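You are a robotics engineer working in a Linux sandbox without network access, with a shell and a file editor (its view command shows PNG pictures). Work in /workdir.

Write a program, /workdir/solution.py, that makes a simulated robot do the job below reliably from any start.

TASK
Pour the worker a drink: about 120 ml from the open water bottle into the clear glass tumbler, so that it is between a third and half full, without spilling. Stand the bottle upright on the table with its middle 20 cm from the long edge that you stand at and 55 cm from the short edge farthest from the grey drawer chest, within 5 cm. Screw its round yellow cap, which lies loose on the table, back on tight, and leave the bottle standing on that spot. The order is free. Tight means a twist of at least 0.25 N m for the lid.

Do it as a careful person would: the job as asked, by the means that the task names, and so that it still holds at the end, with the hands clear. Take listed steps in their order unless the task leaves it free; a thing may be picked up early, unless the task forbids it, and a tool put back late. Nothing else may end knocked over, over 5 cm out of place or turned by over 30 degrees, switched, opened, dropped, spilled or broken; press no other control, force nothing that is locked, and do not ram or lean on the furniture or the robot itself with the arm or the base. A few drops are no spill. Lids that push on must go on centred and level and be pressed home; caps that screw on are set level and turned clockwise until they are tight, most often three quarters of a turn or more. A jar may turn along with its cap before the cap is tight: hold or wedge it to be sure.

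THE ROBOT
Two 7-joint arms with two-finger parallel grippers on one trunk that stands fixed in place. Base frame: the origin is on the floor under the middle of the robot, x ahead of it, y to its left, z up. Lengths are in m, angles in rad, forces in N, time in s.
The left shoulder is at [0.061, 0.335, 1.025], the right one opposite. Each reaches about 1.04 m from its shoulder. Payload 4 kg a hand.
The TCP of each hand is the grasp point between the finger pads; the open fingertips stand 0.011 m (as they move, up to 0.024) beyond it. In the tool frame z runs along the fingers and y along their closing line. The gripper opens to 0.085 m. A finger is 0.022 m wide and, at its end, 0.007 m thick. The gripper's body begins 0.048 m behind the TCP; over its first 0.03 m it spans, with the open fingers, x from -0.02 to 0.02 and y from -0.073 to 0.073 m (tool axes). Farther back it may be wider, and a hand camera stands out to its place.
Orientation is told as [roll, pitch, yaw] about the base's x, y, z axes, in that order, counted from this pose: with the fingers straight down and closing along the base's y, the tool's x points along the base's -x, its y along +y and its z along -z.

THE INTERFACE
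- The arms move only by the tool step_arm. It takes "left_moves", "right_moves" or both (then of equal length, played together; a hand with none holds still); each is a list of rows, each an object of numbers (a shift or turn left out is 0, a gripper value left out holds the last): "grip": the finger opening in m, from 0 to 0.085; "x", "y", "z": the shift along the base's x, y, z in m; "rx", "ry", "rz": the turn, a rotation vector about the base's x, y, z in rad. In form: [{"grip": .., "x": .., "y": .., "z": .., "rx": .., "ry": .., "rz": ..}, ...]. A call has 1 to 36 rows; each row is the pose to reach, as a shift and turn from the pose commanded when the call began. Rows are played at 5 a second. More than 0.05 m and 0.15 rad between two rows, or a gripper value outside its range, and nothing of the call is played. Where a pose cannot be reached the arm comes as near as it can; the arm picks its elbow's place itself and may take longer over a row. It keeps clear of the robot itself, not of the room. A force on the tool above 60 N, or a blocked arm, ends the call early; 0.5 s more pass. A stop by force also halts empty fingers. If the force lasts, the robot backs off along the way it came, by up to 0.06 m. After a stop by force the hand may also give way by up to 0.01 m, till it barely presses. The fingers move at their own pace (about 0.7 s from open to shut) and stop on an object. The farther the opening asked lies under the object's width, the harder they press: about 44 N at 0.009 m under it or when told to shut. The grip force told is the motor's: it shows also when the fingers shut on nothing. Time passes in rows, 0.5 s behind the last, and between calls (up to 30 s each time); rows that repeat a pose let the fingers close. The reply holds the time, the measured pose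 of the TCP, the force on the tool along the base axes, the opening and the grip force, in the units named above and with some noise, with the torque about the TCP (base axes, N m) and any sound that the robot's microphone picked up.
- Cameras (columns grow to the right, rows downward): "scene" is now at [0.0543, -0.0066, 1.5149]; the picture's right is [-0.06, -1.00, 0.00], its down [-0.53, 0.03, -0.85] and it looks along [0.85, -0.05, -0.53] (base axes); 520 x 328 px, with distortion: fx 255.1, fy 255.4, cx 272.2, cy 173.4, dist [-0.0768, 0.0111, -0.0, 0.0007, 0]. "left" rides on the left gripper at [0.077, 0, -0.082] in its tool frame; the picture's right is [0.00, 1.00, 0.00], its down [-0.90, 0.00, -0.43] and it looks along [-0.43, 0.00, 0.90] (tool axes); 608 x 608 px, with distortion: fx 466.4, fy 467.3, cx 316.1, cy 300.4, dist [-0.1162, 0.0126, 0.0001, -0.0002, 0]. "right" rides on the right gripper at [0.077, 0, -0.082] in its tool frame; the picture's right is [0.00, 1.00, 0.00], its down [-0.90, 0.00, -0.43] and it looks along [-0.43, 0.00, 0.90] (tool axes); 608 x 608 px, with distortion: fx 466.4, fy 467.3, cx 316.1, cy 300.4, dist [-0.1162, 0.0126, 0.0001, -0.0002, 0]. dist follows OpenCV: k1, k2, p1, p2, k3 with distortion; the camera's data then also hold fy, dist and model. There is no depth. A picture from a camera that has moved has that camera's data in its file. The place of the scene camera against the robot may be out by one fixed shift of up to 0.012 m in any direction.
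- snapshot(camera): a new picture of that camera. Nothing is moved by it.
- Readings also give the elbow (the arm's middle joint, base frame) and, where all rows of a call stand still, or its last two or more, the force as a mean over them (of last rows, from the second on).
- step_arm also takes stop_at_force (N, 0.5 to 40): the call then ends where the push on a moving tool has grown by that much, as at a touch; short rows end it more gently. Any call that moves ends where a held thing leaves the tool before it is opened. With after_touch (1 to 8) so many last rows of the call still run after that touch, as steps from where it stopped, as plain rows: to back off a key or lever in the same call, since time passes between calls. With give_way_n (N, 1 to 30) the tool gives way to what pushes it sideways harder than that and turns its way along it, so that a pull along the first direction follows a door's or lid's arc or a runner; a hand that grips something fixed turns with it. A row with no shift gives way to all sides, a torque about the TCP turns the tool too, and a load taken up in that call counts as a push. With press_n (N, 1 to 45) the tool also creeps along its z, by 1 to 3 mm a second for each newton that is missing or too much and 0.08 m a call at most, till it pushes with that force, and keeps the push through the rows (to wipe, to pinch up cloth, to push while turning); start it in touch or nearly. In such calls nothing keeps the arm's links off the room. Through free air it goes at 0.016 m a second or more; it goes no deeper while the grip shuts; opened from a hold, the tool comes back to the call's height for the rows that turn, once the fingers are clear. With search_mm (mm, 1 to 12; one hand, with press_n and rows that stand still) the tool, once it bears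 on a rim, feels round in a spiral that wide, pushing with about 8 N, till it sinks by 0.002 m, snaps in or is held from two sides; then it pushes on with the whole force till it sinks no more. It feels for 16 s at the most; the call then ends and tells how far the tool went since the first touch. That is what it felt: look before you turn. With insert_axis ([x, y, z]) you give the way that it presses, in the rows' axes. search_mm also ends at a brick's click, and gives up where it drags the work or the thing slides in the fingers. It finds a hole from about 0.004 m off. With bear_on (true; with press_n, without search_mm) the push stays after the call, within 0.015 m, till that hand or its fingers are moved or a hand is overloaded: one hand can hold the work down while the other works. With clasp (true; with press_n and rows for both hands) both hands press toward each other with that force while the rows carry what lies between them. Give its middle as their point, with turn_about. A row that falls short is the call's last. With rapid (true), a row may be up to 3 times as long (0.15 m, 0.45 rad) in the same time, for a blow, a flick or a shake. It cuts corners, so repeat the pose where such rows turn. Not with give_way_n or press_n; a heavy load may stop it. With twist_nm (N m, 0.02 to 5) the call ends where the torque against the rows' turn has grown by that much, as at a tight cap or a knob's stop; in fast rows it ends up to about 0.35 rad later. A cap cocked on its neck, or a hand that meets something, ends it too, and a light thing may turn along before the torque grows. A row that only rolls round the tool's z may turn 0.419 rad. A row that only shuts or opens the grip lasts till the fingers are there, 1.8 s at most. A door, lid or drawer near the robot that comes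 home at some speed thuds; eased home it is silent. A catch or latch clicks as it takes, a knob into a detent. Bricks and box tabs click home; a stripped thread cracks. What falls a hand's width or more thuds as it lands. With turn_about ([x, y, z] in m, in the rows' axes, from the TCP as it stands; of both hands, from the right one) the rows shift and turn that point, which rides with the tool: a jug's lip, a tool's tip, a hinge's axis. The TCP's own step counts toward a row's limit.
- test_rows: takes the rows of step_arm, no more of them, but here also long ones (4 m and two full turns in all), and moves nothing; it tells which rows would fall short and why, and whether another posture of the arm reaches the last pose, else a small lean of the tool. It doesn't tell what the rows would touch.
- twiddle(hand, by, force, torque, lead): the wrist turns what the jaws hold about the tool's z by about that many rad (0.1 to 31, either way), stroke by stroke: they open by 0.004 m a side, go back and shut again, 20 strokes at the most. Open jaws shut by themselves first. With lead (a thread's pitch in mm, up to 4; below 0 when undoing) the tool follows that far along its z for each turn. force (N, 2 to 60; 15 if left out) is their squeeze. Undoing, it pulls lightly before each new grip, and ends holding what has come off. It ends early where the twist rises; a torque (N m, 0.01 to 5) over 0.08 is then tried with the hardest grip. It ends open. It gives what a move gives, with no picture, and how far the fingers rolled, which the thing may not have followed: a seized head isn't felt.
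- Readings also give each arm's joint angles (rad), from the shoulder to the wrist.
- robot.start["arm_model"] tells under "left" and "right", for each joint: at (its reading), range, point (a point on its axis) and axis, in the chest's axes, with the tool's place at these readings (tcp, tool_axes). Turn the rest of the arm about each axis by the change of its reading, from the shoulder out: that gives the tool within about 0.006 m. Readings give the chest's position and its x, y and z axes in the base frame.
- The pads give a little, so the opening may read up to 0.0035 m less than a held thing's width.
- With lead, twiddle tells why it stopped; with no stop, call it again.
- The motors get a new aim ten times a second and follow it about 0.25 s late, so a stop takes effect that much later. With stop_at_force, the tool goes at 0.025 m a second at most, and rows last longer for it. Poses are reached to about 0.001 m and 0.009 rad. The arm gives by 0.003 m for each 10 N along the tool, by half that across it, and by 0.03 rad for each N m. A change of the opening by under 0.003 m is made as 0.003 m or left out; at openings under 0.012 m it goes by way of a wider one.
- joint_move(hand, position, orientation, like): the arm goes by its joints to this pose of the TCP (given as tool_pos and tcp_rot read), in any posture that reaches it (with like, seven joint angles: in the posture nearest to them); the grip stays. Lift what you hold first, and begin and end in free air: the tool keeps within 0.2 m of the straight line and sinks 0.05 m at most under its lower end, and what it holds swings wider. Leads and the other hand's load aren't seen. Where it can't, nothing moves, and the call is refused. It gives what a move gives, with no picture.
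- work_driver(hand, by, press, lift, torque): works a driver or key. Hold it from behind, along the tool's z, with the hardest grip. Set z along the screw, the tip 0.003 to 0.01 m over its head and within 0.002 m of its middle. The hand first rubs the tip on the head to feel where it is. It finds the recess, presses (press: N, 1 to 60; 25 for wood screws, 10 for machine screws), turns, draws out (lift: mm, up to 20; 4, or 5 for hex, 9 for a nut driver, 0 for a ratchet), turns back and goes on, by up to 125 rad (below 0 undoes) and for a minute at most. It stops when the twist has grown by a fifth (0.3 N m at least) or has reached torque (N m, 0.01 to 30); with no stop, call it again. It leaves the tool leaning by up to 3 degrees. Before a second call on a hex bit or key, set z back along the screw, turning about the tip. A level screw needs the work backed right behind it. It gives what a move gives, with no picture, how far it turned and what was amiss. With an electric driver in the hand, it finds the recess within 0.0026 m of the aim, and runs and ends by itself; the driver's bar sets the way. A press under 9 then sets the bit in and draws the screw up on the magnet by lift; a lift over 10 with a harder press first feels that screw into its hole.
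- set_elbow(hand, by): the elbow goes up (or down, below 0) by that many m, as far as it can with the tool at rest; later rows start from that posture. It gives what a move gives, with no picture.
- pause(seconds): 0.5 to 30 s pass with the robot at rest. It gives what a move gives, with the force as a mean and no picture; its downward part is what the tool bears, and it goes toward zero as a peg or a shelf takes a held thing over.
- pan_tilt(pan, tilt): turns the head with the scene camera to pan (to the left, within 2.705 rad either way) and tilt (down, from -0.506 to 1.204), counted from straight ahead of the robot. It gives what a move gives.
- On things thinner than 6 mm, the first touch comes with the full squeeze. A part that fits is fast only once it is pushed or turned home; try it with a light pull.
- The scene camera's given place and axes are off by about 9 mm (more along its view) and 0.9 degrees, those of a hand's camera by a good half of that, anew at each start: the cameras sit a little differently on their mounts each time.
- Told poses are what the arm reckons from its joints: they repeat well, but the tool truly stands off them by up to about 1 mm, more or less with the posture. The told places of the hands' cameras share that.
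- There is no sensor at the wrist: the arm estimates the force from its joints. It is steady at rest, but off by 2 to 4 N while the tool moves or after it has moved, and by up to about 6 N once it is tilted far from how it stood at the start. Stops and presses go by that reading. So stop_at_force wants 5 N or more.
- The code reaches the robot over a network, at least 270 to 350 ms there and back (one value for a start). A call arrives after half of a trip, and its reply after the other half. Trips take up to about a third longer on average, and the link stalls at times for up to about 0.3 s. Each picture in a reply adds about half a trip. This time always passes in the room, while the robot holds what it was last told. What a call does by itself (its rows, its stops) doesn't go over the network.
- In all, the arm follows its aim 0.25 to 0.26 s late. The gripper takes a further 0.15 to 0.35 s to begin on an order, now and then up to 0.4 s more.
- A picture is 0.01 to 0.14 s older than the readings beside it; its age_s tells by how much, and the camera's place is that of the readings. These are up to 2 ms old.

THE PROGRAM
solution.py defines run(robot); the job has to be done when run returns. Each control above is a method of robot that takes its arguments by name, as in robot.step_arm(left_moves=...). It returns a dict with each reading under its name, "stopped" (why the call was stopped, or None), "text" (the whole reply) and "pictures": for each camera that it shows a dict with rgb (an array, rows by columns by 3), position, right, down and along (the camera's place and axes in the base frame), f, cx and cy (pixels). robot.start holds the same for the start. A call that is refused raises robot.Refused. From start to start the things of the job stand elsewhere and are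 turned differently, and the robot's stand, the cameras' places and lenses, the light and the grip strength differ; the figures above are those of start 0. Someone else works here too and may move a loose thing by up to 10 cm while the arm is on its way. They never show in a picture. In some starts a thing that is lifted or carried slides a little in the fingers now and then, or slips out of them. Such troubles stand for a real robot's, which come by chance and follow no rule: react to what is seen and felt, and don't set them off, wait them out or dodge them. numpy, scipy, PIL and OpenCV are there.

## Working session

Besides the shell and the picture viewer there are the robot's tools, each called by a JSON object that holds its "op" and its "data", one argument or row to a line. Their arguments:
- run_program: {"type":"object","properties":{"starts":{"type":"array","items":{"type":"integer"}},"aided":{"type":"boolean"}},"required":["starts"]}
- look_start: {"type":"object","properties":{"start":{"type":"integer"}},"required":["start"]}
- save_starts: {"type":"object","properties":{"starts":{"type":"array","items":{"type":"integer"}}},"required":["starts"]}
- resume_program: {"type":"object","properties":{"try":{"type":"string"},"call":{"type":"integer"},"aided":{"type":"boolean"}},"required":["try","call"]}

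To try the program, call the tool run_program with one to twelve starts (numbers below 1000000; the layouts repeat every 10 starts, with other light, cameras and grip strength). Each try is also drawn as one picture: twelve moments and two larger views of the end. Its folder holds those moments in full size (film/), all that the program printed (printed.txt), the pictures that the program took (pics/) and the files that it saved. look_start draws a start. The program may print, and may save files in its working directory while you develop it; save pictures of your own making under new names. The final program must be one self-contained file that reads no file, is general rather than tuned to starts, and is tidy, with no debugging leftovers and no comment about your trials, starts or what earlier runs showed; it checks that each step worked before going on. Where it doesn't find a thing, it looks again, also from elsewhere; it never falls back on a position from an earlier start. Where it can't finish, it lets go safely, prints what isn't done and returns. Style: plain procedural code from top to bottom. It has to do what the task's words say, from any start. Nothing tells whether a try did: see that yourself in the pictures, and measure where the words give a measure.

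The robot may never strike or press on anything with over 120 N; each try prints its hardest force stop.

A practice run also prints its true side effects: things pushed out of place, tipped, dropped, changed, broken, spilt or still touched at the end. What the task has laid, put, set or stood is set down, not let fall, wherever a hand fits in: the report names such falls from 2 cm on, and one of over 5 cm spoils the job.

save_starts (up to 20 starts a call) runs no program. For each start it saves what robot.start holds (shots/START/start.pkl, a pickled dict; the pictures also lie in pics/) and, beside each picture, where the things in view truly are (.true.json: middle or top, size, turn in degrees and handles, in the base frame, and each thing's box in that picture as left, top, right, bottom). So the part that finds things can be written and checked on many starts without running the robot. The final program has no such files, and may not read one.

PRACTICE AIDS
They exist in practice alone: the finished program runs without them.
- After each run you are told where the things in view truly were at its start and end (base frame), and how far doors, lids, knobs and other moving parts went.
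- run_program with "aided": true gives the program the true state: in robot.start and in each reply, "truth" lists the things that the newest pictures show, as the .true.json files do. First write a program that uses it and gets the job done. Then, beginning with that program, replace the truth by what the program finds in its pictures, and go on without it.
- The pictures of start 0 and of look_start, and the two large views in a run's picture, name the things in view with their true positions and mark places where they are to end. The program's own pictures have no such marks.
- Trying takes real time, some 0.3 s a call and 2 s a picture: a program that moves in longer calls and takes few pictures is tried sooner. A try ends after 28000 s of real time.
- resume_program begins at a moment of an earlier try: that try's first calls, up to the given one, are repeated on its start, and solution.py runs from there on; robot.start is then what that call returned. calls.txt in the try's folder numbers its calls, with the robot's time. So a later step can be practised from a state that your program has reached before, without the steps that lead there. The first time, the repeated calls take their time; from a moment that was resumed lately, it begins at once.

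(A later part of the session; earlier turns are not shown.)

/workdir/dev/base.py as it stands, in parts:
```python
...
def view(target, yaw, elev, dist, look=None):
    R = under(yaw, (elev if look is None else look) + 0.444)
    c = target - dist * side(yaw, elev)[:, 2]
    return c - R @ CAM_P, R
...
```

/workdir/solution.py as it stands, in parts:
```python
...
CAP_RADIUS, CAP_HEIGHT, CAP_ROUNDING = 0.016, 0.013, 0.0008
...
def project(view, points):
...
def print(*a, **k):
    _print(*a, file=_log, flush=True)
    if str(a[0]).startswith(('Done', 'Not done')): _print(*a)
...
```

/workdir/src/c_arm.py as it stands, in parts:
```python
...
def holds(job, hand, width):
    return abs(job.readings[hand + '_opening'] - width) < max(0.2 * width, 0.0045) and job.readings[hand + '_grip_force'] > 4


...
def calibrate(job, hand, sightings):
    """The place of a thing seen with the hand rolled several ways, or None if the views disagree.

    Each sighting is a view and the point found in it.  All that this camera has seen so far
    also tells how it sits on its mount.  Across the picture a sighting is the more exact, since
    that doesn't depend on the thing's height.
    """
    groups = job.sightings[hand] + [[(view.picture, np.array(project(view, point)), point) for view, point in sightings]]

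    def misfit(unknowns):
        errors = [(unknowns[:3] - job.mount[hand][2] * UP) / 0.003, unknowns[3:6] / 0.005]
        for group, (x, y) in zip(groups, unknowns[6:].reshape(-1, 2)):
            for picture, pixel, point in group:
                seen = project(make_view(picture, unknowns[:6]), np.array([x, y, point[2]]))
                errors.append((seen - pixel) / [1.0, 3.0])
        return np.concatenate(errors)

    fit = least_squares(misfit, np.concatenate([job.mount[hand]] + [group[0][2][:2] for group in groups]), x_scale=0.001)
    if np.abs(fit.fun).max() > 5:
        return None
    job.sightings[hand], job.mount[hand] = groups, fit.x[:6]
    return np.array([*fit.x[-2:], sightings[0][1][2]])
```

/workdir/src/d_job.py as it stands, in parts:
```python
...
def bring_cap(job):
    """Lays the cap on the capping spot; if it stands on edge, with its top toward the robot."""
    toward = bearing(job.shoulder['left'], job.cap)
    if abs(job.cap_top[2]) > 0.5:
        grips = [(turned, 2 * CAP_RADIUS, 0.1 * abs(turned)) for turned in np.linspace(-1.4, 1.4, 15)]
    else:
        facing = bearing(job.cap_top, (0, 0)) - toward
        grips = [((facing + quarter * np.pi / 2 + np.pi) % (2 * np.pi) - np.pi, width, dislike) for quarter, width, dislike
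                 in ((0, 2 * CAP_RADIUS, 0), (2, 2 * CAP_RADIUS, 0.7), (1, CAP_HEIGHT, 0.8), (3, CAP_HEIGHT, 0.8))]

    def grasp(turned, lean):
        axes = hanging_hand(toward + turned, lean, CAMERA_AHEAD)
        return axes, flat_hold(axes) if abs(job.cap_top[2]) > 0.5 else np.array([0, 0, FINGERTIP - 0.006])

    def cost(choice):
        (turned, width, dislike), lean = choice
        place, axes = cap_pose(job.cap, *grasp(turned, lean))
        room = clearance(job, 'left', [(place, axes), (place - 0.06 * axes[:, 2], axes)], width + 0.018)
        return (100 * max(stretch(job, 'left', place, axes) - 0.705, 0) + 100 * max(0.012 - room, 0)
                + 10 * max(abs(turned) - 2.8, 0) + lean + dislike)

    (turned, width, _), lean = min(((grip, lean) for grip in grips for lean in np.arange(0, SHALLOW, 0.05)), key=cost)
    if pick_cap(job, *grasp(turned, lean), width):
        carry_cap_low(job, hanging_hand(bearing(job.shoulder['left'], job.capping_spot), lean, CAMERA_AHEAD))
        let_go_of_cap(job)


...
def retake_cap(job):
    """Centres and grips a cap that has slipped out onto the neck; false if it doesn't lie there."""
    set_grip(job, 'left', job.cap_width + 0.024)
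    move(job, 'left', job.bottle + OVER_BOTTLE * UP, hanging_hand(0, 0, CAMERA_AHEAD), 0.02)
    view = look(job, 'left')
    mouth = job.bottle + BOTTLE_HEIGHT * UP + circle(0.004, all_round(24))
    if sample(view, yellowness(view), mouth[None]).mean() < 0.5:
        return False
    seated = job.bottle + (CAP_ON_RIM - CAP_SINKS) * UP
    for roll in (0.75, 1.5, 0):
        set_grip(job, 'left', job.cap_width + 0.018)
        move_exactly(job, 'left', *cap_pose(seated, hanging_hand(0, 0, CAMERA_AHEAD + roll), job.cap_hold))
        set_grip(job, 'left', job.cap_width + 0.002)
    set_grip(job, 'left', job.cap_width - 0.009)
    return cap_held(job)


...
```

```bash
cd /workdir && grep -H "left the tool" runs/01[4-9]*/log.txt runs/02*/log.txt | sed -E 's/runs\/([0-9a-z_]+)\/log.txt: +/\1 /; s/ F\[.*//' | cut -c1-170
```

```text
014_start2 24.6 l trial/set_grip  p[0.7631, -0.0432, 0.8358]
014_start2 52.9 l trial/set_grip  p[0.7706, -0.0455, 0.8345]
014_start2 92.2 l trial/set_grip  p[0.7747, -0.0464, 0.8351]
014_start2 104.7 l trial/set_grip  p[0.7752, -0.0465, 0.8352]
016_start2 149.0 l pour/carry_bottle/grasp_bottle/squeeze_bottle/set_grip  p[0.7697, -0.0483, 0.8344]
016_start2 152.3 l pour/carry_bottle/grasp_bottle/squeeze_bottle/set_grip  p[0.7692, -0.0482, 0.8346]
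016_start2 155.9 l pour/carry_bottle/grasp_bottle/squeeze_bottle/set_grip  p[0.7689, -0.0484, 0.8351]
016_start2 270.1 r cap_bottle/grasp_bottle/squeeze_bottle/set_grip  p[0.7587, 0.1029, 0.8365]
016_start2 271.8 r cap_bottle/grasp_bottle/squeeze_bottle/set_grip  p[0.7586, 0.1029, 0.8366]
016_start5 261.1 r cap_bottle/grasp_bottle/squeeze_bottle/set_grip  p[0.7591, 0.1016, 0.8352]
016_start6 180.9 l pour/carry_bottle/grasp_bottle/squeeze_bottle/set_grip  p[0.7665, 0.0221, 0.8351]
016_start6 213.7 l pour/carry_bottle/grasp_bottle/squeeze_bottle/set_grip  p[0.7277, 0.0104, 0.8357]
017_start1 417.8 r leave_bottle/put_bottle/carry_bottle/grasp_bottle/squeeze_bottle/set_grip  p[0.7016, 0.0912, 0.8341]
018_start10 327.6 l cap_bottle/lift_cap/move  p[0.684, 0.2629, 0.9315]
018_start8 341.0 l cap_bottle/lift_cap/move  p[0.6809, 0.2547, 1.0407]
019_start24 483.1 r cap_bottle/grasp_bottle/squeeze_bottle/set_grip  p[0.806, 0.101, 0.8356]
019_start27 145.8 l pour/carry_bottle/grasp_bottle/squeeze_bottle/set_grip  p[0.7046, -0.1326, 0.8353]
019_start27 148.5 l pour/carry_bottle/grasp_bottle/squeeze_bottle/set_grip  p[0.7047, -0.1327, 0.8355]
019_start27 279.4 r cap_bottle/grasp_bottle/squeeze_bottle/set_grip  p[0.7034, 0.0471, 0.8351]
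019_start27 282.0 r cap_bottle/grasp_bottle/squeeze_bottle/set_grip  p[0.7033, 0.0468, 0.8355]
019_start27 320.1 l cap_bottle/lift_cap/move  p[0.6772, 0.2065, 1.0086]
019_start27 681.8 r cap_bottle/grasp_bottle/squeeze_bottle/set_grip  p[0.7074, 0.0474, 0.8357]
019_start27 723.7 l cap_bottle/lift_cap/move  p[0.676, 0.2057, 1.0398]
019_start27 776.0 l cap_bottle/fetch_cap/bring_cap/carry_cap_low/travel/move  p[0.6775, 0.2058, 0.8108]
019_start27 937.8 r cap_bottle/grasp_bottle/squeeze_bottle/set_grip  p[0.7075, 0.0466, 0.8342]
019_start27 978.0 l cap_bottle/lift_cap/move  p[0.6775, 0.2063, 1.0395]
019_start27 1142.1 l cap_bottle/fetch_cap/tip_cap_over/pick_cap/move  p[0.659, 0.2122, 0.8003]
019_start27 1190.6 r cap_bottle/grasp_bottle/squeeze_bottle/set_grip  p[0.71, 0.0471, 0.8351]
019_start27 1267.6 r cap_bottle/carry_bottle/grasp_bottle/squeeze_bottle/set_grip  p[0.6823, 0.209, 0.8347]
019_start30 151.8 l pour/carry_bottle/grasp_bottle/squeeze_bottle/set_grip  p[0.8059, -0.0378, 0.8354]
019_start30 430.7 r cap_bottle/grasp_bottle/squeeze_bottle/set_grip  p[0.7944, 0.094, 0.8348]
019_start30 683.4 r leave_bottle/put_bottle/carry_bottle/grasp_bottle/squeeze_bottle/set_grip  p[0.6851, 0.2357, 0.8344]
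019_start36 51.5 l fetch_cap/bring_cap/carry_cap_low/travel/move  p[0.6872, 0.3042, 0.8108]
019_start36 148.2 l pour/carry_bottle/grasp_bottle/squeeze_bottle/set_grip  p[0.7649, 0.017, 0.8348]
019_start36 150.5 l pour/carry_bottle/grasp_bottle/squeeze_bottle/set_grip  p[0.765, 0.0169, 0.8349]
020_start0 435.0 r cap_bottle/carry_bottle/grasp_bottle/grasp_bottle/squeeze_bottle/set_grip  p[0.7969, 0.1025, 0.8351]
020_start16 54.9 l fetch_cap/fetch_cap/bring_cap/carry_cap_low/travel/move  p[0.6847, 0.2952, 0.8096]
020_start16 940.9 r cap_bottle/carry_bottle/grasp_bottle/grasp_bottle/squeeze_bottle/set_grip  p[0.7388, 0.1764, 0.835]
020_start32 415.9 l cap_bottle/move  p[0.6772, 0.2525, 1.0357]
020_start41 187.2 l pour/pour/carry_bottle/grasp_bottle/grasp_bottle/squeeze_bottle/set_grip  p[0.7153, 0.0075, 0.8348]
021_start29 48.1 l fetch_cap/fetch_cap/bring_cap/carry_cap_low/travel/move  p[0.6791, 0.3137, 0.8103]
021_start29 324.1 l cap_bottle/lift_cap/carry_cap_low/travel/move  p[0.6789, 0.3137, 0.81]
021_start41 330.3 l cap_bottle/lift_cap/move  p[0.6804, 0.2837, 0.8466]
```

```bash
cd /workdir && sed -i 's/mouth\[None\]).mean() < 0.5:/mouth[None]).mean() < 0.2:/' src/d_job.py && grep -n "mouth\[None\]" src/d_job.py && cat dev/build.sh && sh dev/build.sh clean && awk 'length>120{print FILENAME": "FNR": "length}' solution.py && python3 - <<'E'
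import ast,re,collections
src=open('/workdir/solution.py').read(); t=ast.parse(src)
names=collections.Counter(n.id for n in ast.walk(t) if isinstance(n,ast.Name) and isinstance(n.ctx,ast.Load))
defs=[n.name for n in t.body if isinstance(n,(ast.FunctionDef,ast.ClassDef))]
for n in t.body:
    if isinstance(n,ast.Assign):
        for x in ast.walk(n.targets[0]):
            if isinstance(x,ast.Name): defs.append(x.id)
print('unused',[d for d in defs if not names[d]])
print('dups',[d for d,c in collections.Counter(defs).items() if c>1])
for f in ast.walk(t):
    if isinstance(f,ast.FunctionDef):
        st={n.id for n in ast.walk(f) if isinstance(n,ast.Name) and isinstance(n.ctx,ast.Store)}|{a.arg for a in f.args.args}
        ld={n.id for n in ast.walk(f) if isinstance(n,ast.Name) and isinstance(n.ctx,ast.Load)}
        if st-ld-{'_'}: print(f.name,st-ld)
print(re.findall(r'open\(|truth|print\(.*',src))
E
wc -l solution.py
```

```text
662:    if sample(view, yellowness(view), mouth[None]).mean() < 0.2:
cd /workdir; cat src/a_head.py src/b_vision.py src/c_arm.py src/d_job.py > clean.py
if [ "$1" = clean ]; then cp clean.py solution.py; else cat clean.py dev/debug.py $1 > solution.py; fi
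python3 -c "import ast;ast.parse(open('solution.py').read())"; wc -l clean.py
1408 clean.py
solution.py: 496: 125
solution.py: 620: 121
solution.py: 630: 121
solution.py: 1034: 123
unused ['run']
dups []
["print('Done: about %.0f ml poured, the cap is tight and the bottle is on its spot.' % job.poured)", "print('Not done: %s (%s).' % (', '.join(to_do), reason))"]
1408 solution.py
```

```bash
cd /workdir && python3 - <<'E'
p='src/c_arm.py'; s=open(p).read()
a="""    return abs(job.readings[hand + '_opening'] - width) < max(0.2 * width, 0.0045) and job.readings[hand + '_grip_force'] > 4
"""
b="""    opening, force = job.readings[hand + '_opening'], job.readings[hand + '_grip_force']
    return abs(opening - width) < max(0.2 * width, 0.0045) and force > 4
"""
assert a in s; s=s.replace(a,b)
a="""    groups = job.sightings[hand] + [[(view.picture, np.array(project(view, point)), point) for view, point in sightings]]
"""
b="""    newest = [(view.picture, np.array(project(view, point)), point) for view, point in sightings]
    groups = job.sightings[hand] + [newest]
"""
assert a in s; s=s.replace(a,b)
a="""    fit = least_squares(misfit, np.concatenate([job.mount[hand]] + [group[0][2][:2] for group in groups]), x_scale=0.001)
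"""
b="""    guess = np.concatenate([job.mount[hand]] + [group[0][2][:2] for group in groups])
    fit = least_squares(misfit, guess, x_scale=0.001)
"""
assert a in s; s=s.replace(a,b)
open(p,'w').write(s)
p='src/d_job.py'; s=open(p).read()
a="""        grips = [((facing + quarter * np.pi / 2 + np.pi) % (2 * np.pi) - np.pi, width, dislike) for quarter, width, dislike
                 in ((0, 2 * CAP_RADIUS, 0), (2, 2 * CAP_RADIUS, 0.7), (1, CAP_HEIGHT, 0.8), (3, CAP_HEIGHT, 0.8))]
"""
b="""        ways = ((0, 2 * CAP_RADIUS, 0), (2, 2 * CAP_RADIUS, 0.7), (1, CAP_HEIGHT, 0.8), (3, CAP_HEIGHT, 0.8))
        grips = [((facing + quarter * np.pi / 2 + np.pi) % (2 * np.pi) - np.pi, width, dislike)
                 for quarter, width, dislike in ways]
"""
assert a in s; s=s.replace(a,b)
open(p,'w').write(s)
E
sh dev/build.sh clean && awk 'length>120' solution.py; grep -n "#" solution.py | grep -v -- "-----" | cut -c1-150
```

```text
1412 clean.py
16:# The job.  The drawer chest is at the table's right end, so the spot is
17:# measured from the left edge.
23:# The things, in m; heights count from the table top.
183:# The least quality of a find that counts.
395:FINGERTIP = 0.0235          # beyond the TCP, at the cap's width
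412:# Ready poses above everything on the table: place, tool axes and the joint angles to come near.
642:# Where each hand looks at the table from: place, yaw and lean.
915:CAMERA_AHEAD = -np.pi       # the roll that puts the left camera beyond the fingers
962:        # On edge, the top is taken to face the robot unless the cap was just laid otherwise.
1102:ML_PER_RAD = 1000.0         # the most that tilting further lets out of this bottle
1103:DRAIN_S, STOP_S = 2.8, 0.7  # how long the flow goes on at a steady tilt, and when tilting back
1104:RIPPLE_ML = 3.0             # how much fuller the tumbler looks while the stream runs
1235:CAP_SINKS = 0.0065          # how far the cap drops over the neck before it is turned
```

{"op": "run_program", "data": {
  "starts": [100,101,102,103,104,105,106,107,108,109],
  "aided": false
}}

```text
start 100: the program ran to its end; ended at 432 s after 236 calls; force stops 0; side effects: none; picture: runs/022_start100/film.png
truly, at the start (base frame, m): water bottle middle [0.803, -0.036, 0.856], turned 128.0 degrees; tumbler middle [0.714, -0.185, 0.796], turned -122.0 degrees; table marking spot top [0.85, 0.23, 0.75], turned -90.0 degrees; pen middle [0.674, 0.158, 0.755], turned -63.0 degrees
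truly, at the end (base frame, m): water bottle middle [0.797, 0.099, 0.856], turned 136.0 degrees; tumbler middle [0.714, -0.185, 0.796], turned -122.0 degrees; table marking spot top [0.85, 0.23, 0.75], turned -90.0 degrees; lid middle [0.797, 0.099, 0.96], turned -12.0 degrees; left marking template middle [0.665, 0.375, 0.759], turned -5.0 degrees; left insole middle [0.701, 0.397, 0.755], turned -3.0 degrees; pen middle [0.674, 0.158, 0.755], turned -63.0 degrees
Done: about 120 ml poured, the cap is tight and the bottle is on its spot.

start 101: the program ran to its end; ended at 437 s after 224 calls; force stops 0; side effects: none; picture: runs/022_start101/film.png
truly, at the start (base frame, m): water bottle middle [0.715, 0.009, 0.856], turned 100.0 degrees; tumbler middle [0.655, -0.247, 0.796], turned 76.0 degrees; table marking spot top [0.75, 0.23, 0.75], turned -90.0 degrees; pen middle [0.574, 0.158, 0.755], turned -63.0 degrees
truly, at the end (base frame, m): water bottle middle [0.703, 0.098, 0.856], turned 108.0 degrees; tumbler middle [0.655, -0.247, 0.796], turned 76.0 degrees; table marking spot top [0.75, 0.23, 0.75], turned -90.0 degrees; lid middle [0.703, 0.098, 0.96], turned -6.0 degrees; left marking template middle [0.565, 0.375, 0.759], turned -5.0 degrees; left insole middle [0.601, 0.397, 0.755], turned -3.0 degrees; pen middle [0.574, 0.158, 0.755], turned -63.0 degrees; marked left insole middle [0.889, -0.203, 0.818], turned 177.0 degrees; marked left insole middle [0.895, -0.206, 0.824], turned 176.0 degrees; left insole middle [0.643, 0.521, 0.791], turned 0.0 degrees; marked left insole middle [0.882, -0.196, 0.805], turned -179.0 degrees; left insole middle [0.637, 0.523, 0.785], turned 0.0 degrees; marked left insole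 middle [0.895, -0.201, 0.812], turned 177.0 degrees; left insole middle [0.636, 0.539, 0.78], turned -2.0 degrees; marked left insole middle [0.896, -0.193, 0.799], turned -180.0 degrees; marked left insole middle [0.891, -0.191, 0.793], turned -179.0 degrees
Done: about 117 ml poured, the cap is tight and the bottle is on its spot.

start 102: the program ran to its end; ended at 492 s after 264 calls; force stops 0; side effects: none; picture: runs/022_start102/film.png
truly, at the start (base frame, m): water bottle middle [0.771, -0.048, 0.856], turned -175.0 degrees; tumbler middle [0.701, -0.227, 0.796], turned -118.0 degrees; table marking spot top [0.8, 0.23, 0.75], turned -90.0 degrees; pen middle [0.624, 0.158, 0.755], turned -63.0 degrees
truly, at the end (base frame, m): water bottle middle [0.754, 0.093, 0.856], turned -134.0 degrees; tumbler middle [0.701, -0.227, 0.796], turned -118.0 degrees; table marking spot top [0.8, 0.23, 0.75], turned -90.0 degrees; lid middle [0.754, 0.093, 0.96], turned -4.0 degrees; left marking template middle [0.615, 0.375, 0.759], turned -5.0 degrees; left insole middle [0.651, 0.397, 0.755], turned -3.0 degrees; pen middle [0.624, 0.158, 0.755], turned -63.0 degrees; left insole middle [0.693, 0.521, 0.791], turned 0.0 degrees; left insole middle [0.687, 0.523, 0.785], turned 0.0 degrees
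Done: about 120 ml poured, the cap is tight and the bottle is on its spot.

start 103: the program ran to its end; ended at 554 s after 302 calls; force stops 0; side effects: none; picture: runs/022_start103/film.png
truly, at the start (base frame, m): water bottle middle [0.772, -0.044, 0.856], turned 133.0 degrees; tumbler middle [0.708, -0.262, 0.796], turned -158.0 degrees; table marking spot top [0.8, 0.23, 0.75], turned -90.0 degrees; pen middle [0.624, 0.158, 0.755], turned -63.0 degrees
truly, at the end (base frame, m): water bottle middle [0.751, 0.103, 0.856], turned 134.0 degrees; tumbler middle [0.708, -0.262, 0.796], turned -158.0 degrees; table marking spot top [0.8, 0.23, 0.75], turned -90.0 degrees; lid middle [0.751, 0.103, 0.96], turned -4.0 degrees; left marking template middle [0.615, 0.375, 0.759], turned -5.0 degrees; left insole middle [0.651, 0.397, 0.755], turned -3.0 degrees; pen middle [0.624, 0.158, 0.755], turned -63.0 degrees; left insole middle [0.693, 0.521, 0.791], turned 0.0 degrees; left insole middle [0.687, 0.523, 0.785], turned 0.0 degrees
Done: about 121 ml poured, the cap is tight and the bottle is on its spot.

start 104: the program ran to its end; ended at 880 s after 447 calls; force stops 0; side effects: bottle/cap on the floor; picture: runs/022_start104/film.png
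truly, at the start (base frame, m): water bottle middle [0.82, -0.01, 0.856], turned -90.0 degrees; tumbler middle [0.729, -0.269, 0.796], turned 18.0 degrees; table marking spot top [0.85, 0.23, 0.75], turned -90.0 degrees
truly, at the end (base frame, m): water bottle middle [0.815, 0.1, 0.856], turned -78.0 degrees; tumbler middle [0.729, -0.269, 0.796], turned 18.0 degrees; table marking spot top [0.85, 0.23, 0.75], turned -90.0 degrees; left marking template middle [0.665, 0.375, 0.759], turned -5.0 degrees; left insole middle [0.701, 0.397, 0.755], turned -3.0 degrees; pen middle [0.674, 0.158, 0.755], turned -63.0 degrees
Not done: screw the cap on, stand the bottle on its spot (not found: cap).

start 105: the program ran to its end; ended at 454 s after 244 calls; force stops 0; side effects: none; picture: runs/022_start105/film.png
truly, at the start (base frame, m): water bottle middle [0.757, -0.011, 0.856], turned 13.0 degrees; tumbler middle [0.702, -0.18, 0.796], turned 164.0 degrees; table marking spot top [0.8, 0.23, 0.75], turned -90.0 degrees; pen middle [0.624, 0.158, 0.755], turned -63.0 degrees; left marking template middle [0.615, 0.375, 0.759], turned -5.0 degrees
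truly, at the end (base frame, m): water bottle middle [0.761, 0.1, 0.856], turned 14.0 degrees; tumbler middle [0.702, -0.18, 0.796], turned 164.0 degrees; table marking spot top [0.8, 0.23, 0.75], turned -90.0 degrees; lid middle [0.761, 0.1, 0.96], turned -14.0 degrees; left marking template middle [0.615, 0.375, 0.759], turned -5.0 degrees; left insole middle [0.651, 0.397, 0.755], turned -3.0 degrees; pen middle [0.624, 0.158, 0.755], turned -63.0 degrees; left insole middle [0.693, 0.521, 0.791], turned 0.0 degrees; left insole middle [0.687, 0.523, 0.785], turned 0.0 degrees
Done: about 120 ml poured, the cap is tight and the bottle is on its spot.

start 106: the program ran to its end; ended at 408 s after 221 calls; force stops 0; side effects: none; picture: runs/022_start106/film.png
truly, at the start (base frame, m): water bottle middle [0.765, 0.019, 0.856], turned 100.0 degrees; tumbler middle [0.68, -0.129, 0.796], turned -80.0 degrees; table marking spot top [0.8, 0.28, 0.75], turned -90.0 degrees; pen middle [0.624, 0.208, 0.755], turned -63.0 degrees
truly, at the end (base frame, m): water bottle middle [0.748, 0.14, 0.856], turned 108.0 degrees; tumbler middle [0.68, -0.129, 0.796], turned -80.0 degrees; table marking spot top [0.8, 0.28, 0.75], turned -90.0 degrees; lid middle [0.748, 0.14, 0.96], turned -4.0 degrees; left marking template middle [0.615, 0.425, 0.759], turned -5.0 degrees; pen middle [0.624, 0.208, 0.755], turned -63.0 degrees; left insole middle [0.651, 0.447, 0.755], turned -3.0 degrees
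Done: about 117 ml poured, the cap is tight and the bottle is on its spot.

start 107: the program ran to its end; ended at 474 s after 236 calls; force stops 0; side effects: none; picture: runs/022_start107/film.png
truly, at the start (base frame, m): water bottle middle [0.701, -0.13, 0.856], turned 117.0 degrees; tumbler middle [0.613, -0.33, 0.796], turned -71.0 degrees; table marking spot top [0.75, 0.18, 0.75], turned -90.0 degrees; pen middle [0.574, 0.108, 0.755], turned -63.0 degrees; left marking template middle [0.565, 0.325, 0.759], turned -5.0 degrees
truly, at the end (base frame, m): water bottle middle [0.701, 0.037, 0.856], turned 14.0 degrees; tumbler middle [0.613, -0.33, 0.796], turned -71.0 degrees; table marking spot top [0.75, 0.18, 0.75], turned -90.0 degrees; lid middle [0.701, 0.037, 0.96], turned -124.0 degrees; left marking template middle [0.565, 0.325, 0.759], turned -5.0 degrees; left insole middle [0.601, 0.347, 0.755], turned -3.0 degrees; left insole middle [0.643, 0.471, 0.791], turned 0.0 degrees; left insole middle [0.637, 0.473, 0.785], turned 0.0 degrees; left insole middle [0.636, 0.489, 0.78], turned -2.0 degrees; left insole middle [0.629, 0.504, 0.774], turned -4.0 degrees; marked left insole middle [0.889, -0.253, 0.818], turned 177.0 degrees; marked left insole middle [0.895, -0.256, 0.824], turned 176.0 degrees; marked left insole middle [0.882, -0.246, 0.805], turned -179.0 degrees; left insole middle [0.623, 0.516, 0.767], turned -6.0 degrees; marked left insole middle [0.895, -0.251, 0.812], turned 177.0 degrees; pen middle [0.574, 0.108, 0.755], turned -63.0 degrees
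Done: about 115 ml poured, the cap is tight and the bottle is on its spot.

start 108: the program ran to its end; ended at 508 s after 275 calls; force stops 0; side effects: none; picture: runs/022_start108/film.png
truly, at the start (base frame, m): water bottle middle [0.755, -0.097, 0.856], turned 81.0 degrees; tumbler middle [0.69, -0.19, 0.796], turned -90.0 degrees; table marking spot top [0.8, 0.23, 0.75], turned -90.0 degrees
truly, at the end (base frame, m): water bottle middle [0.738, 0.085, 0.856], turned 136.0 degrees; tumbler middle [0.69, -0.19, 0.796], turned -90.0 degrees; table marking spot top [0.8, 0.23, 0.75], turned -90.0 degrees; lid middle [0.738, 0.085, 0.96], turned 0.0 degrees; left marking template middle [0.615, 0.375, 0.759], turned -5.0 degrees; left insole middle [0.651, 0.397, 0.755], turned -3.0 degrees; pen middle [0.624, 0.158, 0.755], turned -63.0 degrees; left insole middle [0.693, 0.521, 0.791], turned 0.0 degrees; left insole middle [0.687, 0.523, 0.785], turned 0.0 degrees
Done: about 119 ml poured, the cap is tight and the bottle is on its spot.

start 109: the program ran to its end; ended at 438 s after 227 calls; force stops 0; side effects: none; picture: runs/022_start109/film.png
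truly, at the start (base frame, m): water bottle middle [0.714, 0.015, 0.856], turned 69.0 degrees; tumbler middle [0.615, -0.17, 0.796], turned -35.0 degrees; table marking spot top [0.75, 0.28, 0.75], turned -90.0 degrees; pen middle [0.574, 0.208, 0.755], turned -63.0 degrees
truly, at the end (base frame, m): water bottle middle [0.695, 0.145, 0.856], turned 82.0 degrees; tumbler middle [0.615, -0.17, 0.796], turned -35.0 degrees; table marking spot top [0.75, 0.28, 0.75], turned -90.0 degrees; lid middle [0.695, 0.145, 0.96], turned -7.0 degrees; left marking template middle [0.565, 0.425, 0.759], turned -5.0 degrees; pen middle [0.574, 0.208, 0.755], turned -63.0 degrees; left insole middle [0.601, 0.447, 0.755], turned -3.0 degrees; marked left insole middle [0.889, -0.153, 0.818], turned 177.0 degrees; marked left insole middle [0.895, -0.156, 0.824], turned 176.0 degrees; marked left insole middle [0.882, -0.146, 0.805], turned -179.0 degrees; marked left insole middle [0.895, -0.151, 0.812], turned 177.0 degrees; marked left insole middle [0.896, -0.143, 0.799], turned -180.0 degrees; marked left insole middle [0.891, -0.141, 0.793], turned -179.0 degrees; left insole middle [0.643, 0.571, 0.791], turned 0.0 degrees; marked left insole middle [0.9, -0.137, 0.787], turned -177.0 degrees; left insole middle [0.637, 0.573, 0.785], turned 0.0 degrees
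Done: about 116 ml poured, the cap is tight and the bottle is on its spot.
```

View /workdir/runs/022_start104/film.png

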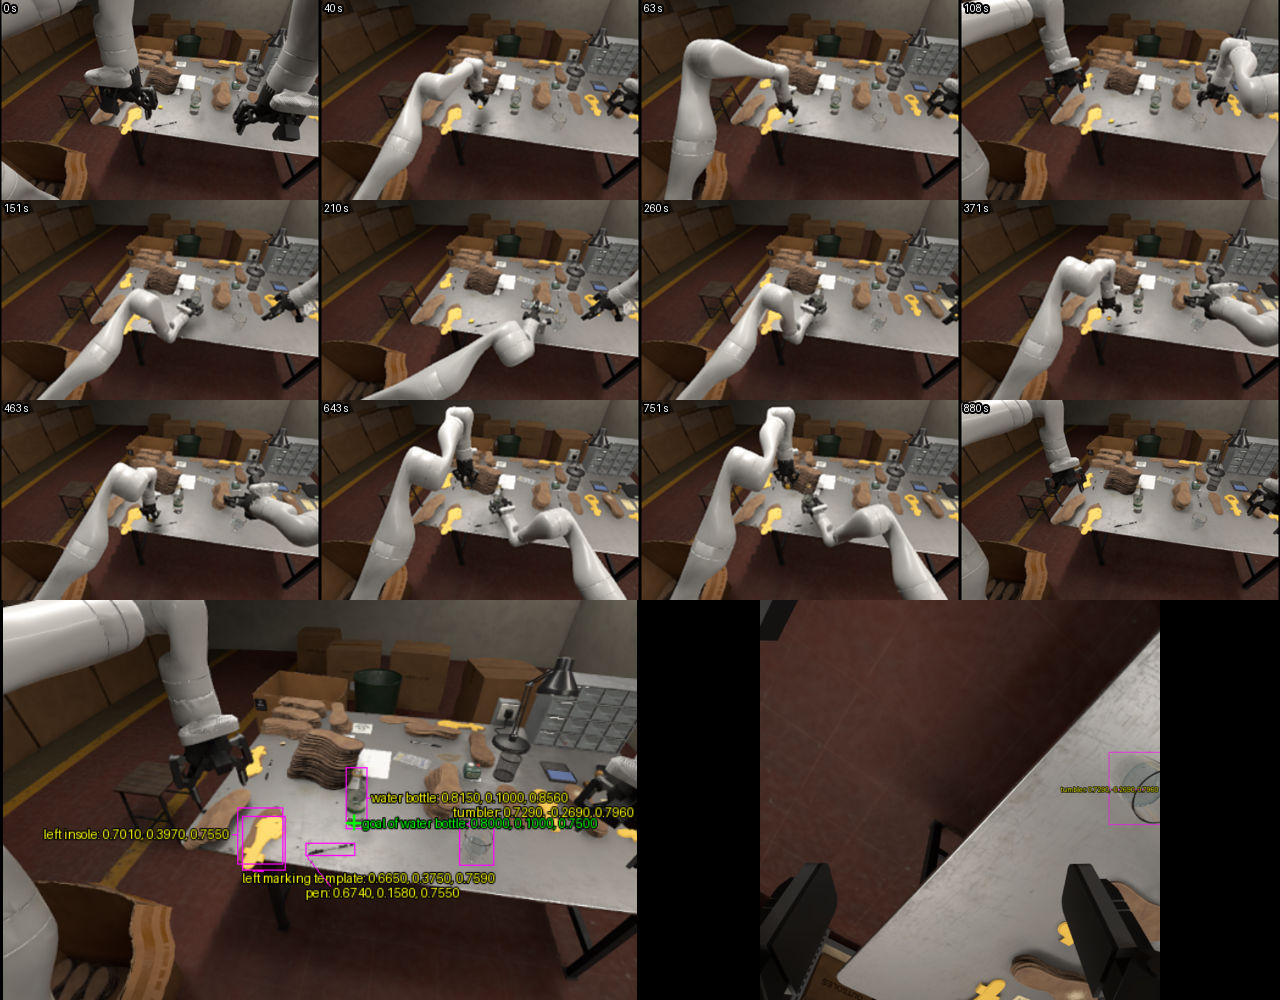

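```bash
cd /workdir; ls runs/022_start104 runs/022_start104/pics | head -20; ls runs/022_start104/pics | wc -l; head -5 runs/022_start104/calls.txt | cut -c1-300; grep -n -i -E "stop|thud|heard|left the" runs/022_start104/calls.txt | cut -c1-250 | head -20
```

```text
runs/022_start104:
calls.txt
film
film.png
pics
printed.txt
solution.py

runs/022_start104/pics:
000_left.json
000_left.png
000_right.json
000_right.png
000_scene.json
000_scene.png
002_left.json
002_left.png
006_right.json
006_right.png
012_left.json
270
1 3.7 s step_arm
2 4.0 s snapshot
3 6.8 s step_arm
4 9.3 s step_arm
5 9.6 s snapshot
```

```bash
cd /workdir && cat > dev/sheet.py <<'E'
# contact sheet of a run's own pictures: RUN from_call to_call [hand] [size] [cols]
import sys,glob,os,cv2,numpy as np
run,a,b=sys.argv[1],int(sys.argv[2]),int(sys.argv[3]); hand=sys.argv[4] if len(sys.argv)>4 else ''
S=int(sys.argv[5]) if len(sys.argv)>5 else 200; C=int(sys.argv[6]) if len(sys.argv)>6 else 8
T={int(l.split()[0]):l.split()[1] for l in open(run+'/calls.txt')}
ims=[]
for p in sorted(glob.glob(run+'/pics/*%s.png'%hand)):
    n=int(os.path.basename(p).split('_')[0])
    if a<=n<=b:
        im=cv2.resize(cv2.imread(p),(S,S),interpolation=cv2.INTER_AREA)
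        cv2.putText(im,'%d%s %s'%(n,os.path.basename(p).split('_')[1][0],T.get(n,'')),(3,14),0,0.45,(0,255,0),1); ims.append(im)
while len(ims)%C: ims.append(np.zeros_like(ims[0]))
cv2.imwrite('/tmp/a.png',np.vstack([np.hstack(ims[i:i+C]) for i in range(0,len(ims),C)]))
E
python3 dev/sheet.py runs/022_start104 170 420 left 200 8
```

```text
(no output)
```

View /tmp/a.png

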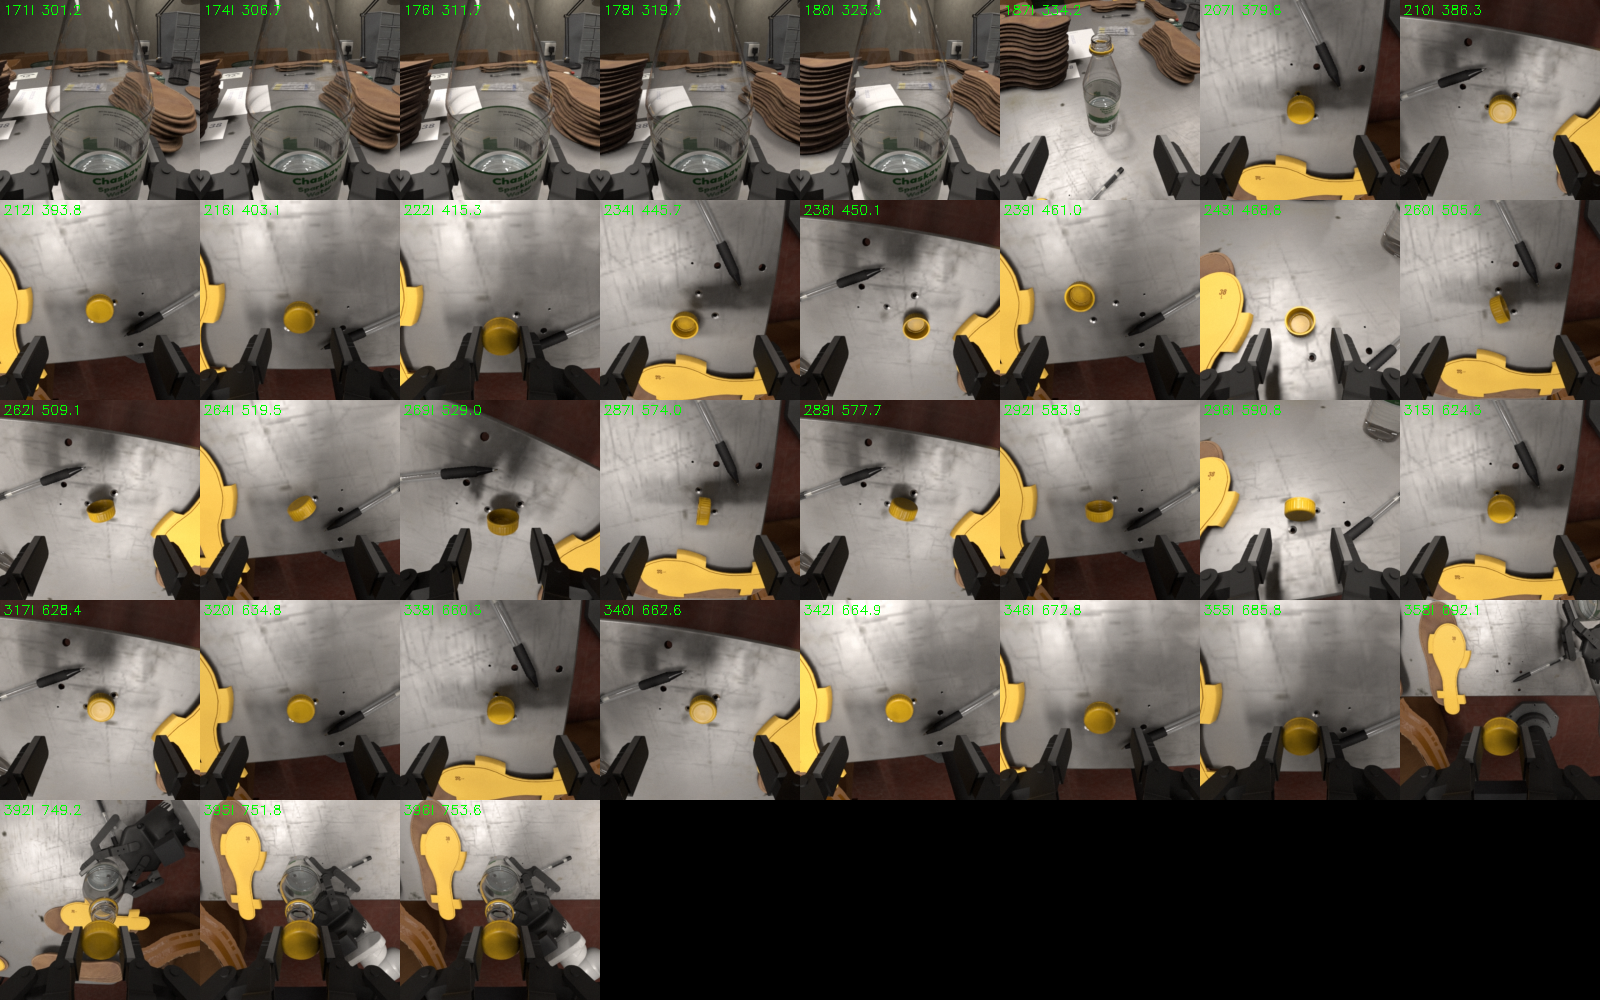

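```bash
cd /workdir && sed -n 385,447p runs/022_start104/calls.txt | tr '\n' ';'; python3 - <<'E'
import cv2,numpy as np
r='runs/022_start104/pics/'
ims=[cv2.imread(r+'%d_left.png'%n)[300:560,170:430] for n in (355,358,392,395,396)]
top=np.hstack([cv2.resize(i,(320,320)) for i in ims])
import glob
later=[p for p in sorted(glob.glob(r+'4*.png'))]
print([p[-13:] for p in later])
ims=[cv2.resize(cv2.imread(p),(320,320),interpolation=cv2.INTER_AREA) for p in later[:10]]
while len(ims)<10: ims.append(np.zeros_like(ims[0]))
cv2.imwrite('/tmp/a.png',np.vstack([top,np.hstack(ims[:5]),np.hstack(ims[5:])]))
E
```

```text
385 737.3 s step_arm;386 739.4 s step_arm;387 741.1 s step_arm;388 743.2 s step_arm;389 744.9 s step_arm;390 747.2 s step_arm;391 747.5 s snapshot;392 749.2 s step_arm;393 749.5 s snapshot;394 751.5 s step_arm;395 751.8 s snapshot;396 753.6 s step_arm;397 754.0 s snapshot;398 755.8 s step_arm;399 756.1 s snapshot;400 759.0 s step_arm;401 763.0 s step_arm;402 765.0 s step_arm;403 766.9 s step_arm;404 768.9 s step_arm;405 771.1 s step_arm;406 773.3 s step_arm;407 776.3 s step_arm;408 778.3 s step_arm;409 780.3 s step_arm;410 784.2 s step_arm;411 788.8 s step_arm;412 790.2 s step_arm;413 790.6 s snapshot;414 795.1 s step_arm;415 795.5 s snapshot;416 803.1 s step_arm;417 803.4 s snapshot;418 809.7 s step_arm;419 810.8 s step_arm;420 814.0 s step_arm;421 814.4 s snapshot;422 817.2 s step_arm;423 818.2 s step_arm;424 826.2 s joint_move;425 829.3 s step_arm;426 829.6 s snapshot;427 833.0 s step_arm;428 837.7 s step_arm;429 838.0 s snapshot;430 841.6 s step_arm;431 844.2 s step_arm;432 844.6 s snapshot;433 847.2 s step_arm;434 851.7 s step_arm;435 852.0 s snapshot;436 855.0 s step_arm;437 858.5 s step_arm;438 858.8 s snapshot;439 862.4 s step_arm;440 867.0 s step_arm;441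 867.3 s snapshot;442 870.8 s step_arm;443 873.2 s step_arm;444 873.5 s snapshot;445 875.9 s step_arm;446 878.4 s step_arm;447 879.5 s step_arm;['401_right.png', '407_right.png', '409_right.png', '416_right.png', '419_right.png', '421_right.png', '423_right.png', '429_right.png', '431_right.png', '439_right.png', '441_right.png', '444_right.png', '446_right.png', '448_right.png', '/462_left.png', '/465_left.png', '/467_left.png', '/471_left.png', '476_right.png', '/480_left.png', '483_right.png', '/486_left.png', '489_right.png', '/492_left.png', '495_right.png']
```

View /tmp/a.png

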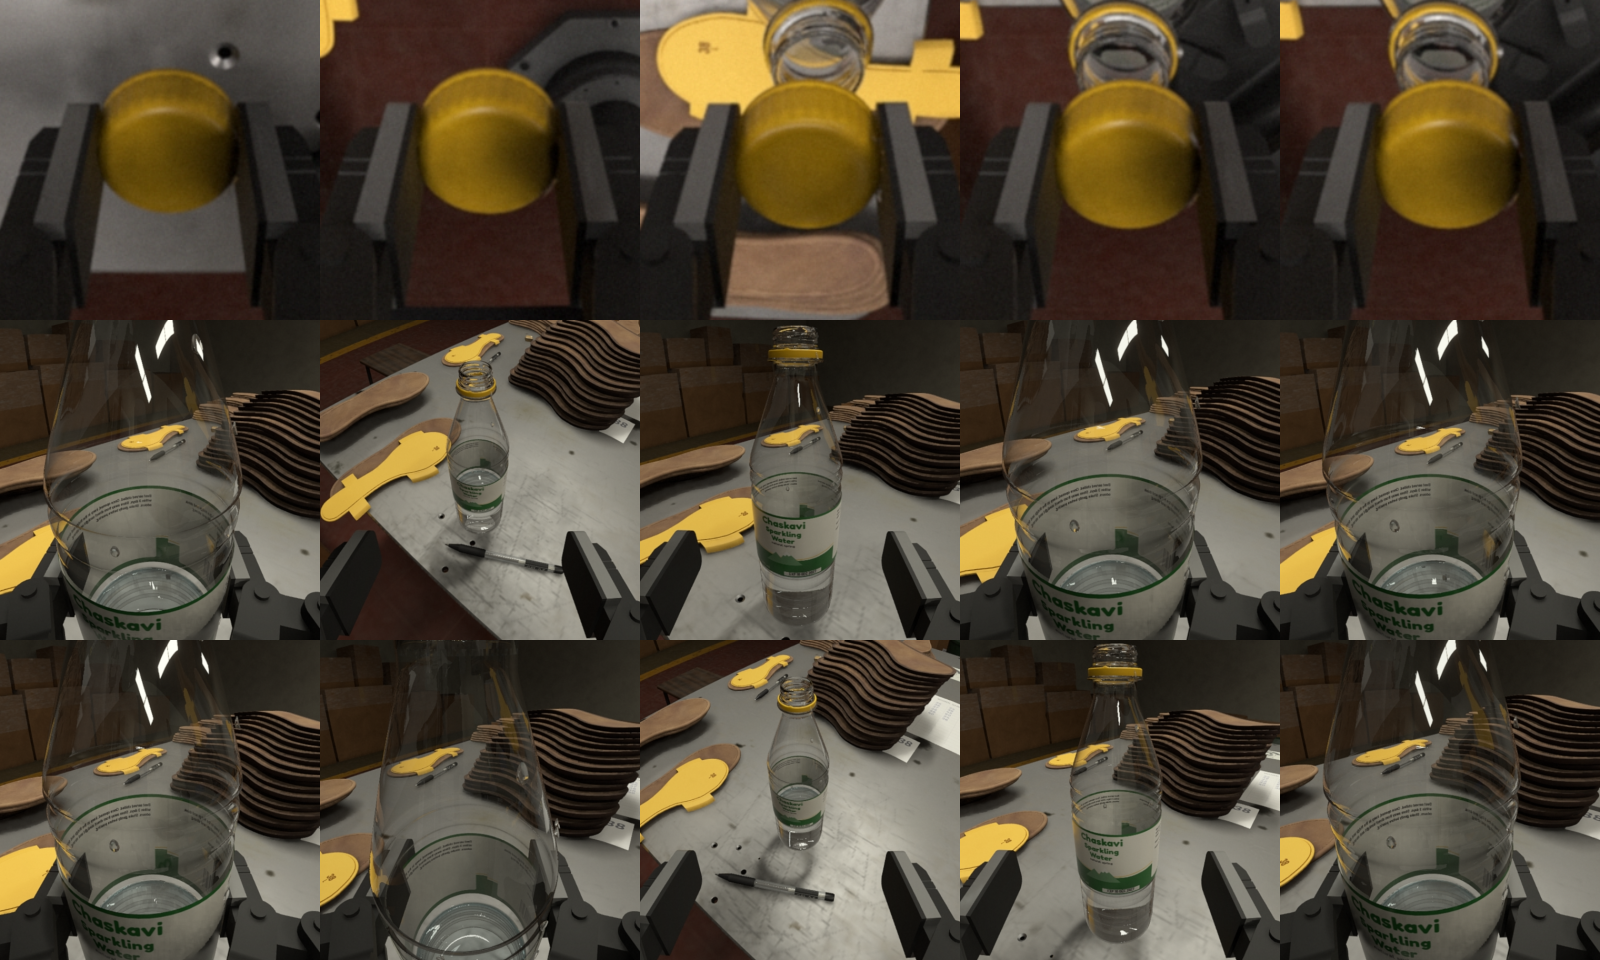

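```bash
cd /workdir && python3 dev/sheet.py runs/022_start104 440 500 "" 320 5; cat runs/022_start104/pics/462_left.json | head -c 900; ls runs/022_start104/film
```

```text
{"position": [0.6773, 0.1637, 0.9083], "right": [-0.9998, 0.0225, 0.0004], "down": [0.0205, 0.9026, 0.43], "along": [0.0094, 0.4299, -0.9028], "f": 466.4, "cx": 316.1, "cy": 300.4, "fy": 467.3, "dist": [-0.1162, 0.0126, 0.0001, -0.0002, 0], "model": "radial", "age_s": 0.04}00_0s.png
01_40s.png
02_63s.png
03_108s.png
04_151s.png
05_210s.png
06_260s.png
07_371s.png
08_463s.png
09_643s.png
10_751s.png
11_880s.png
```

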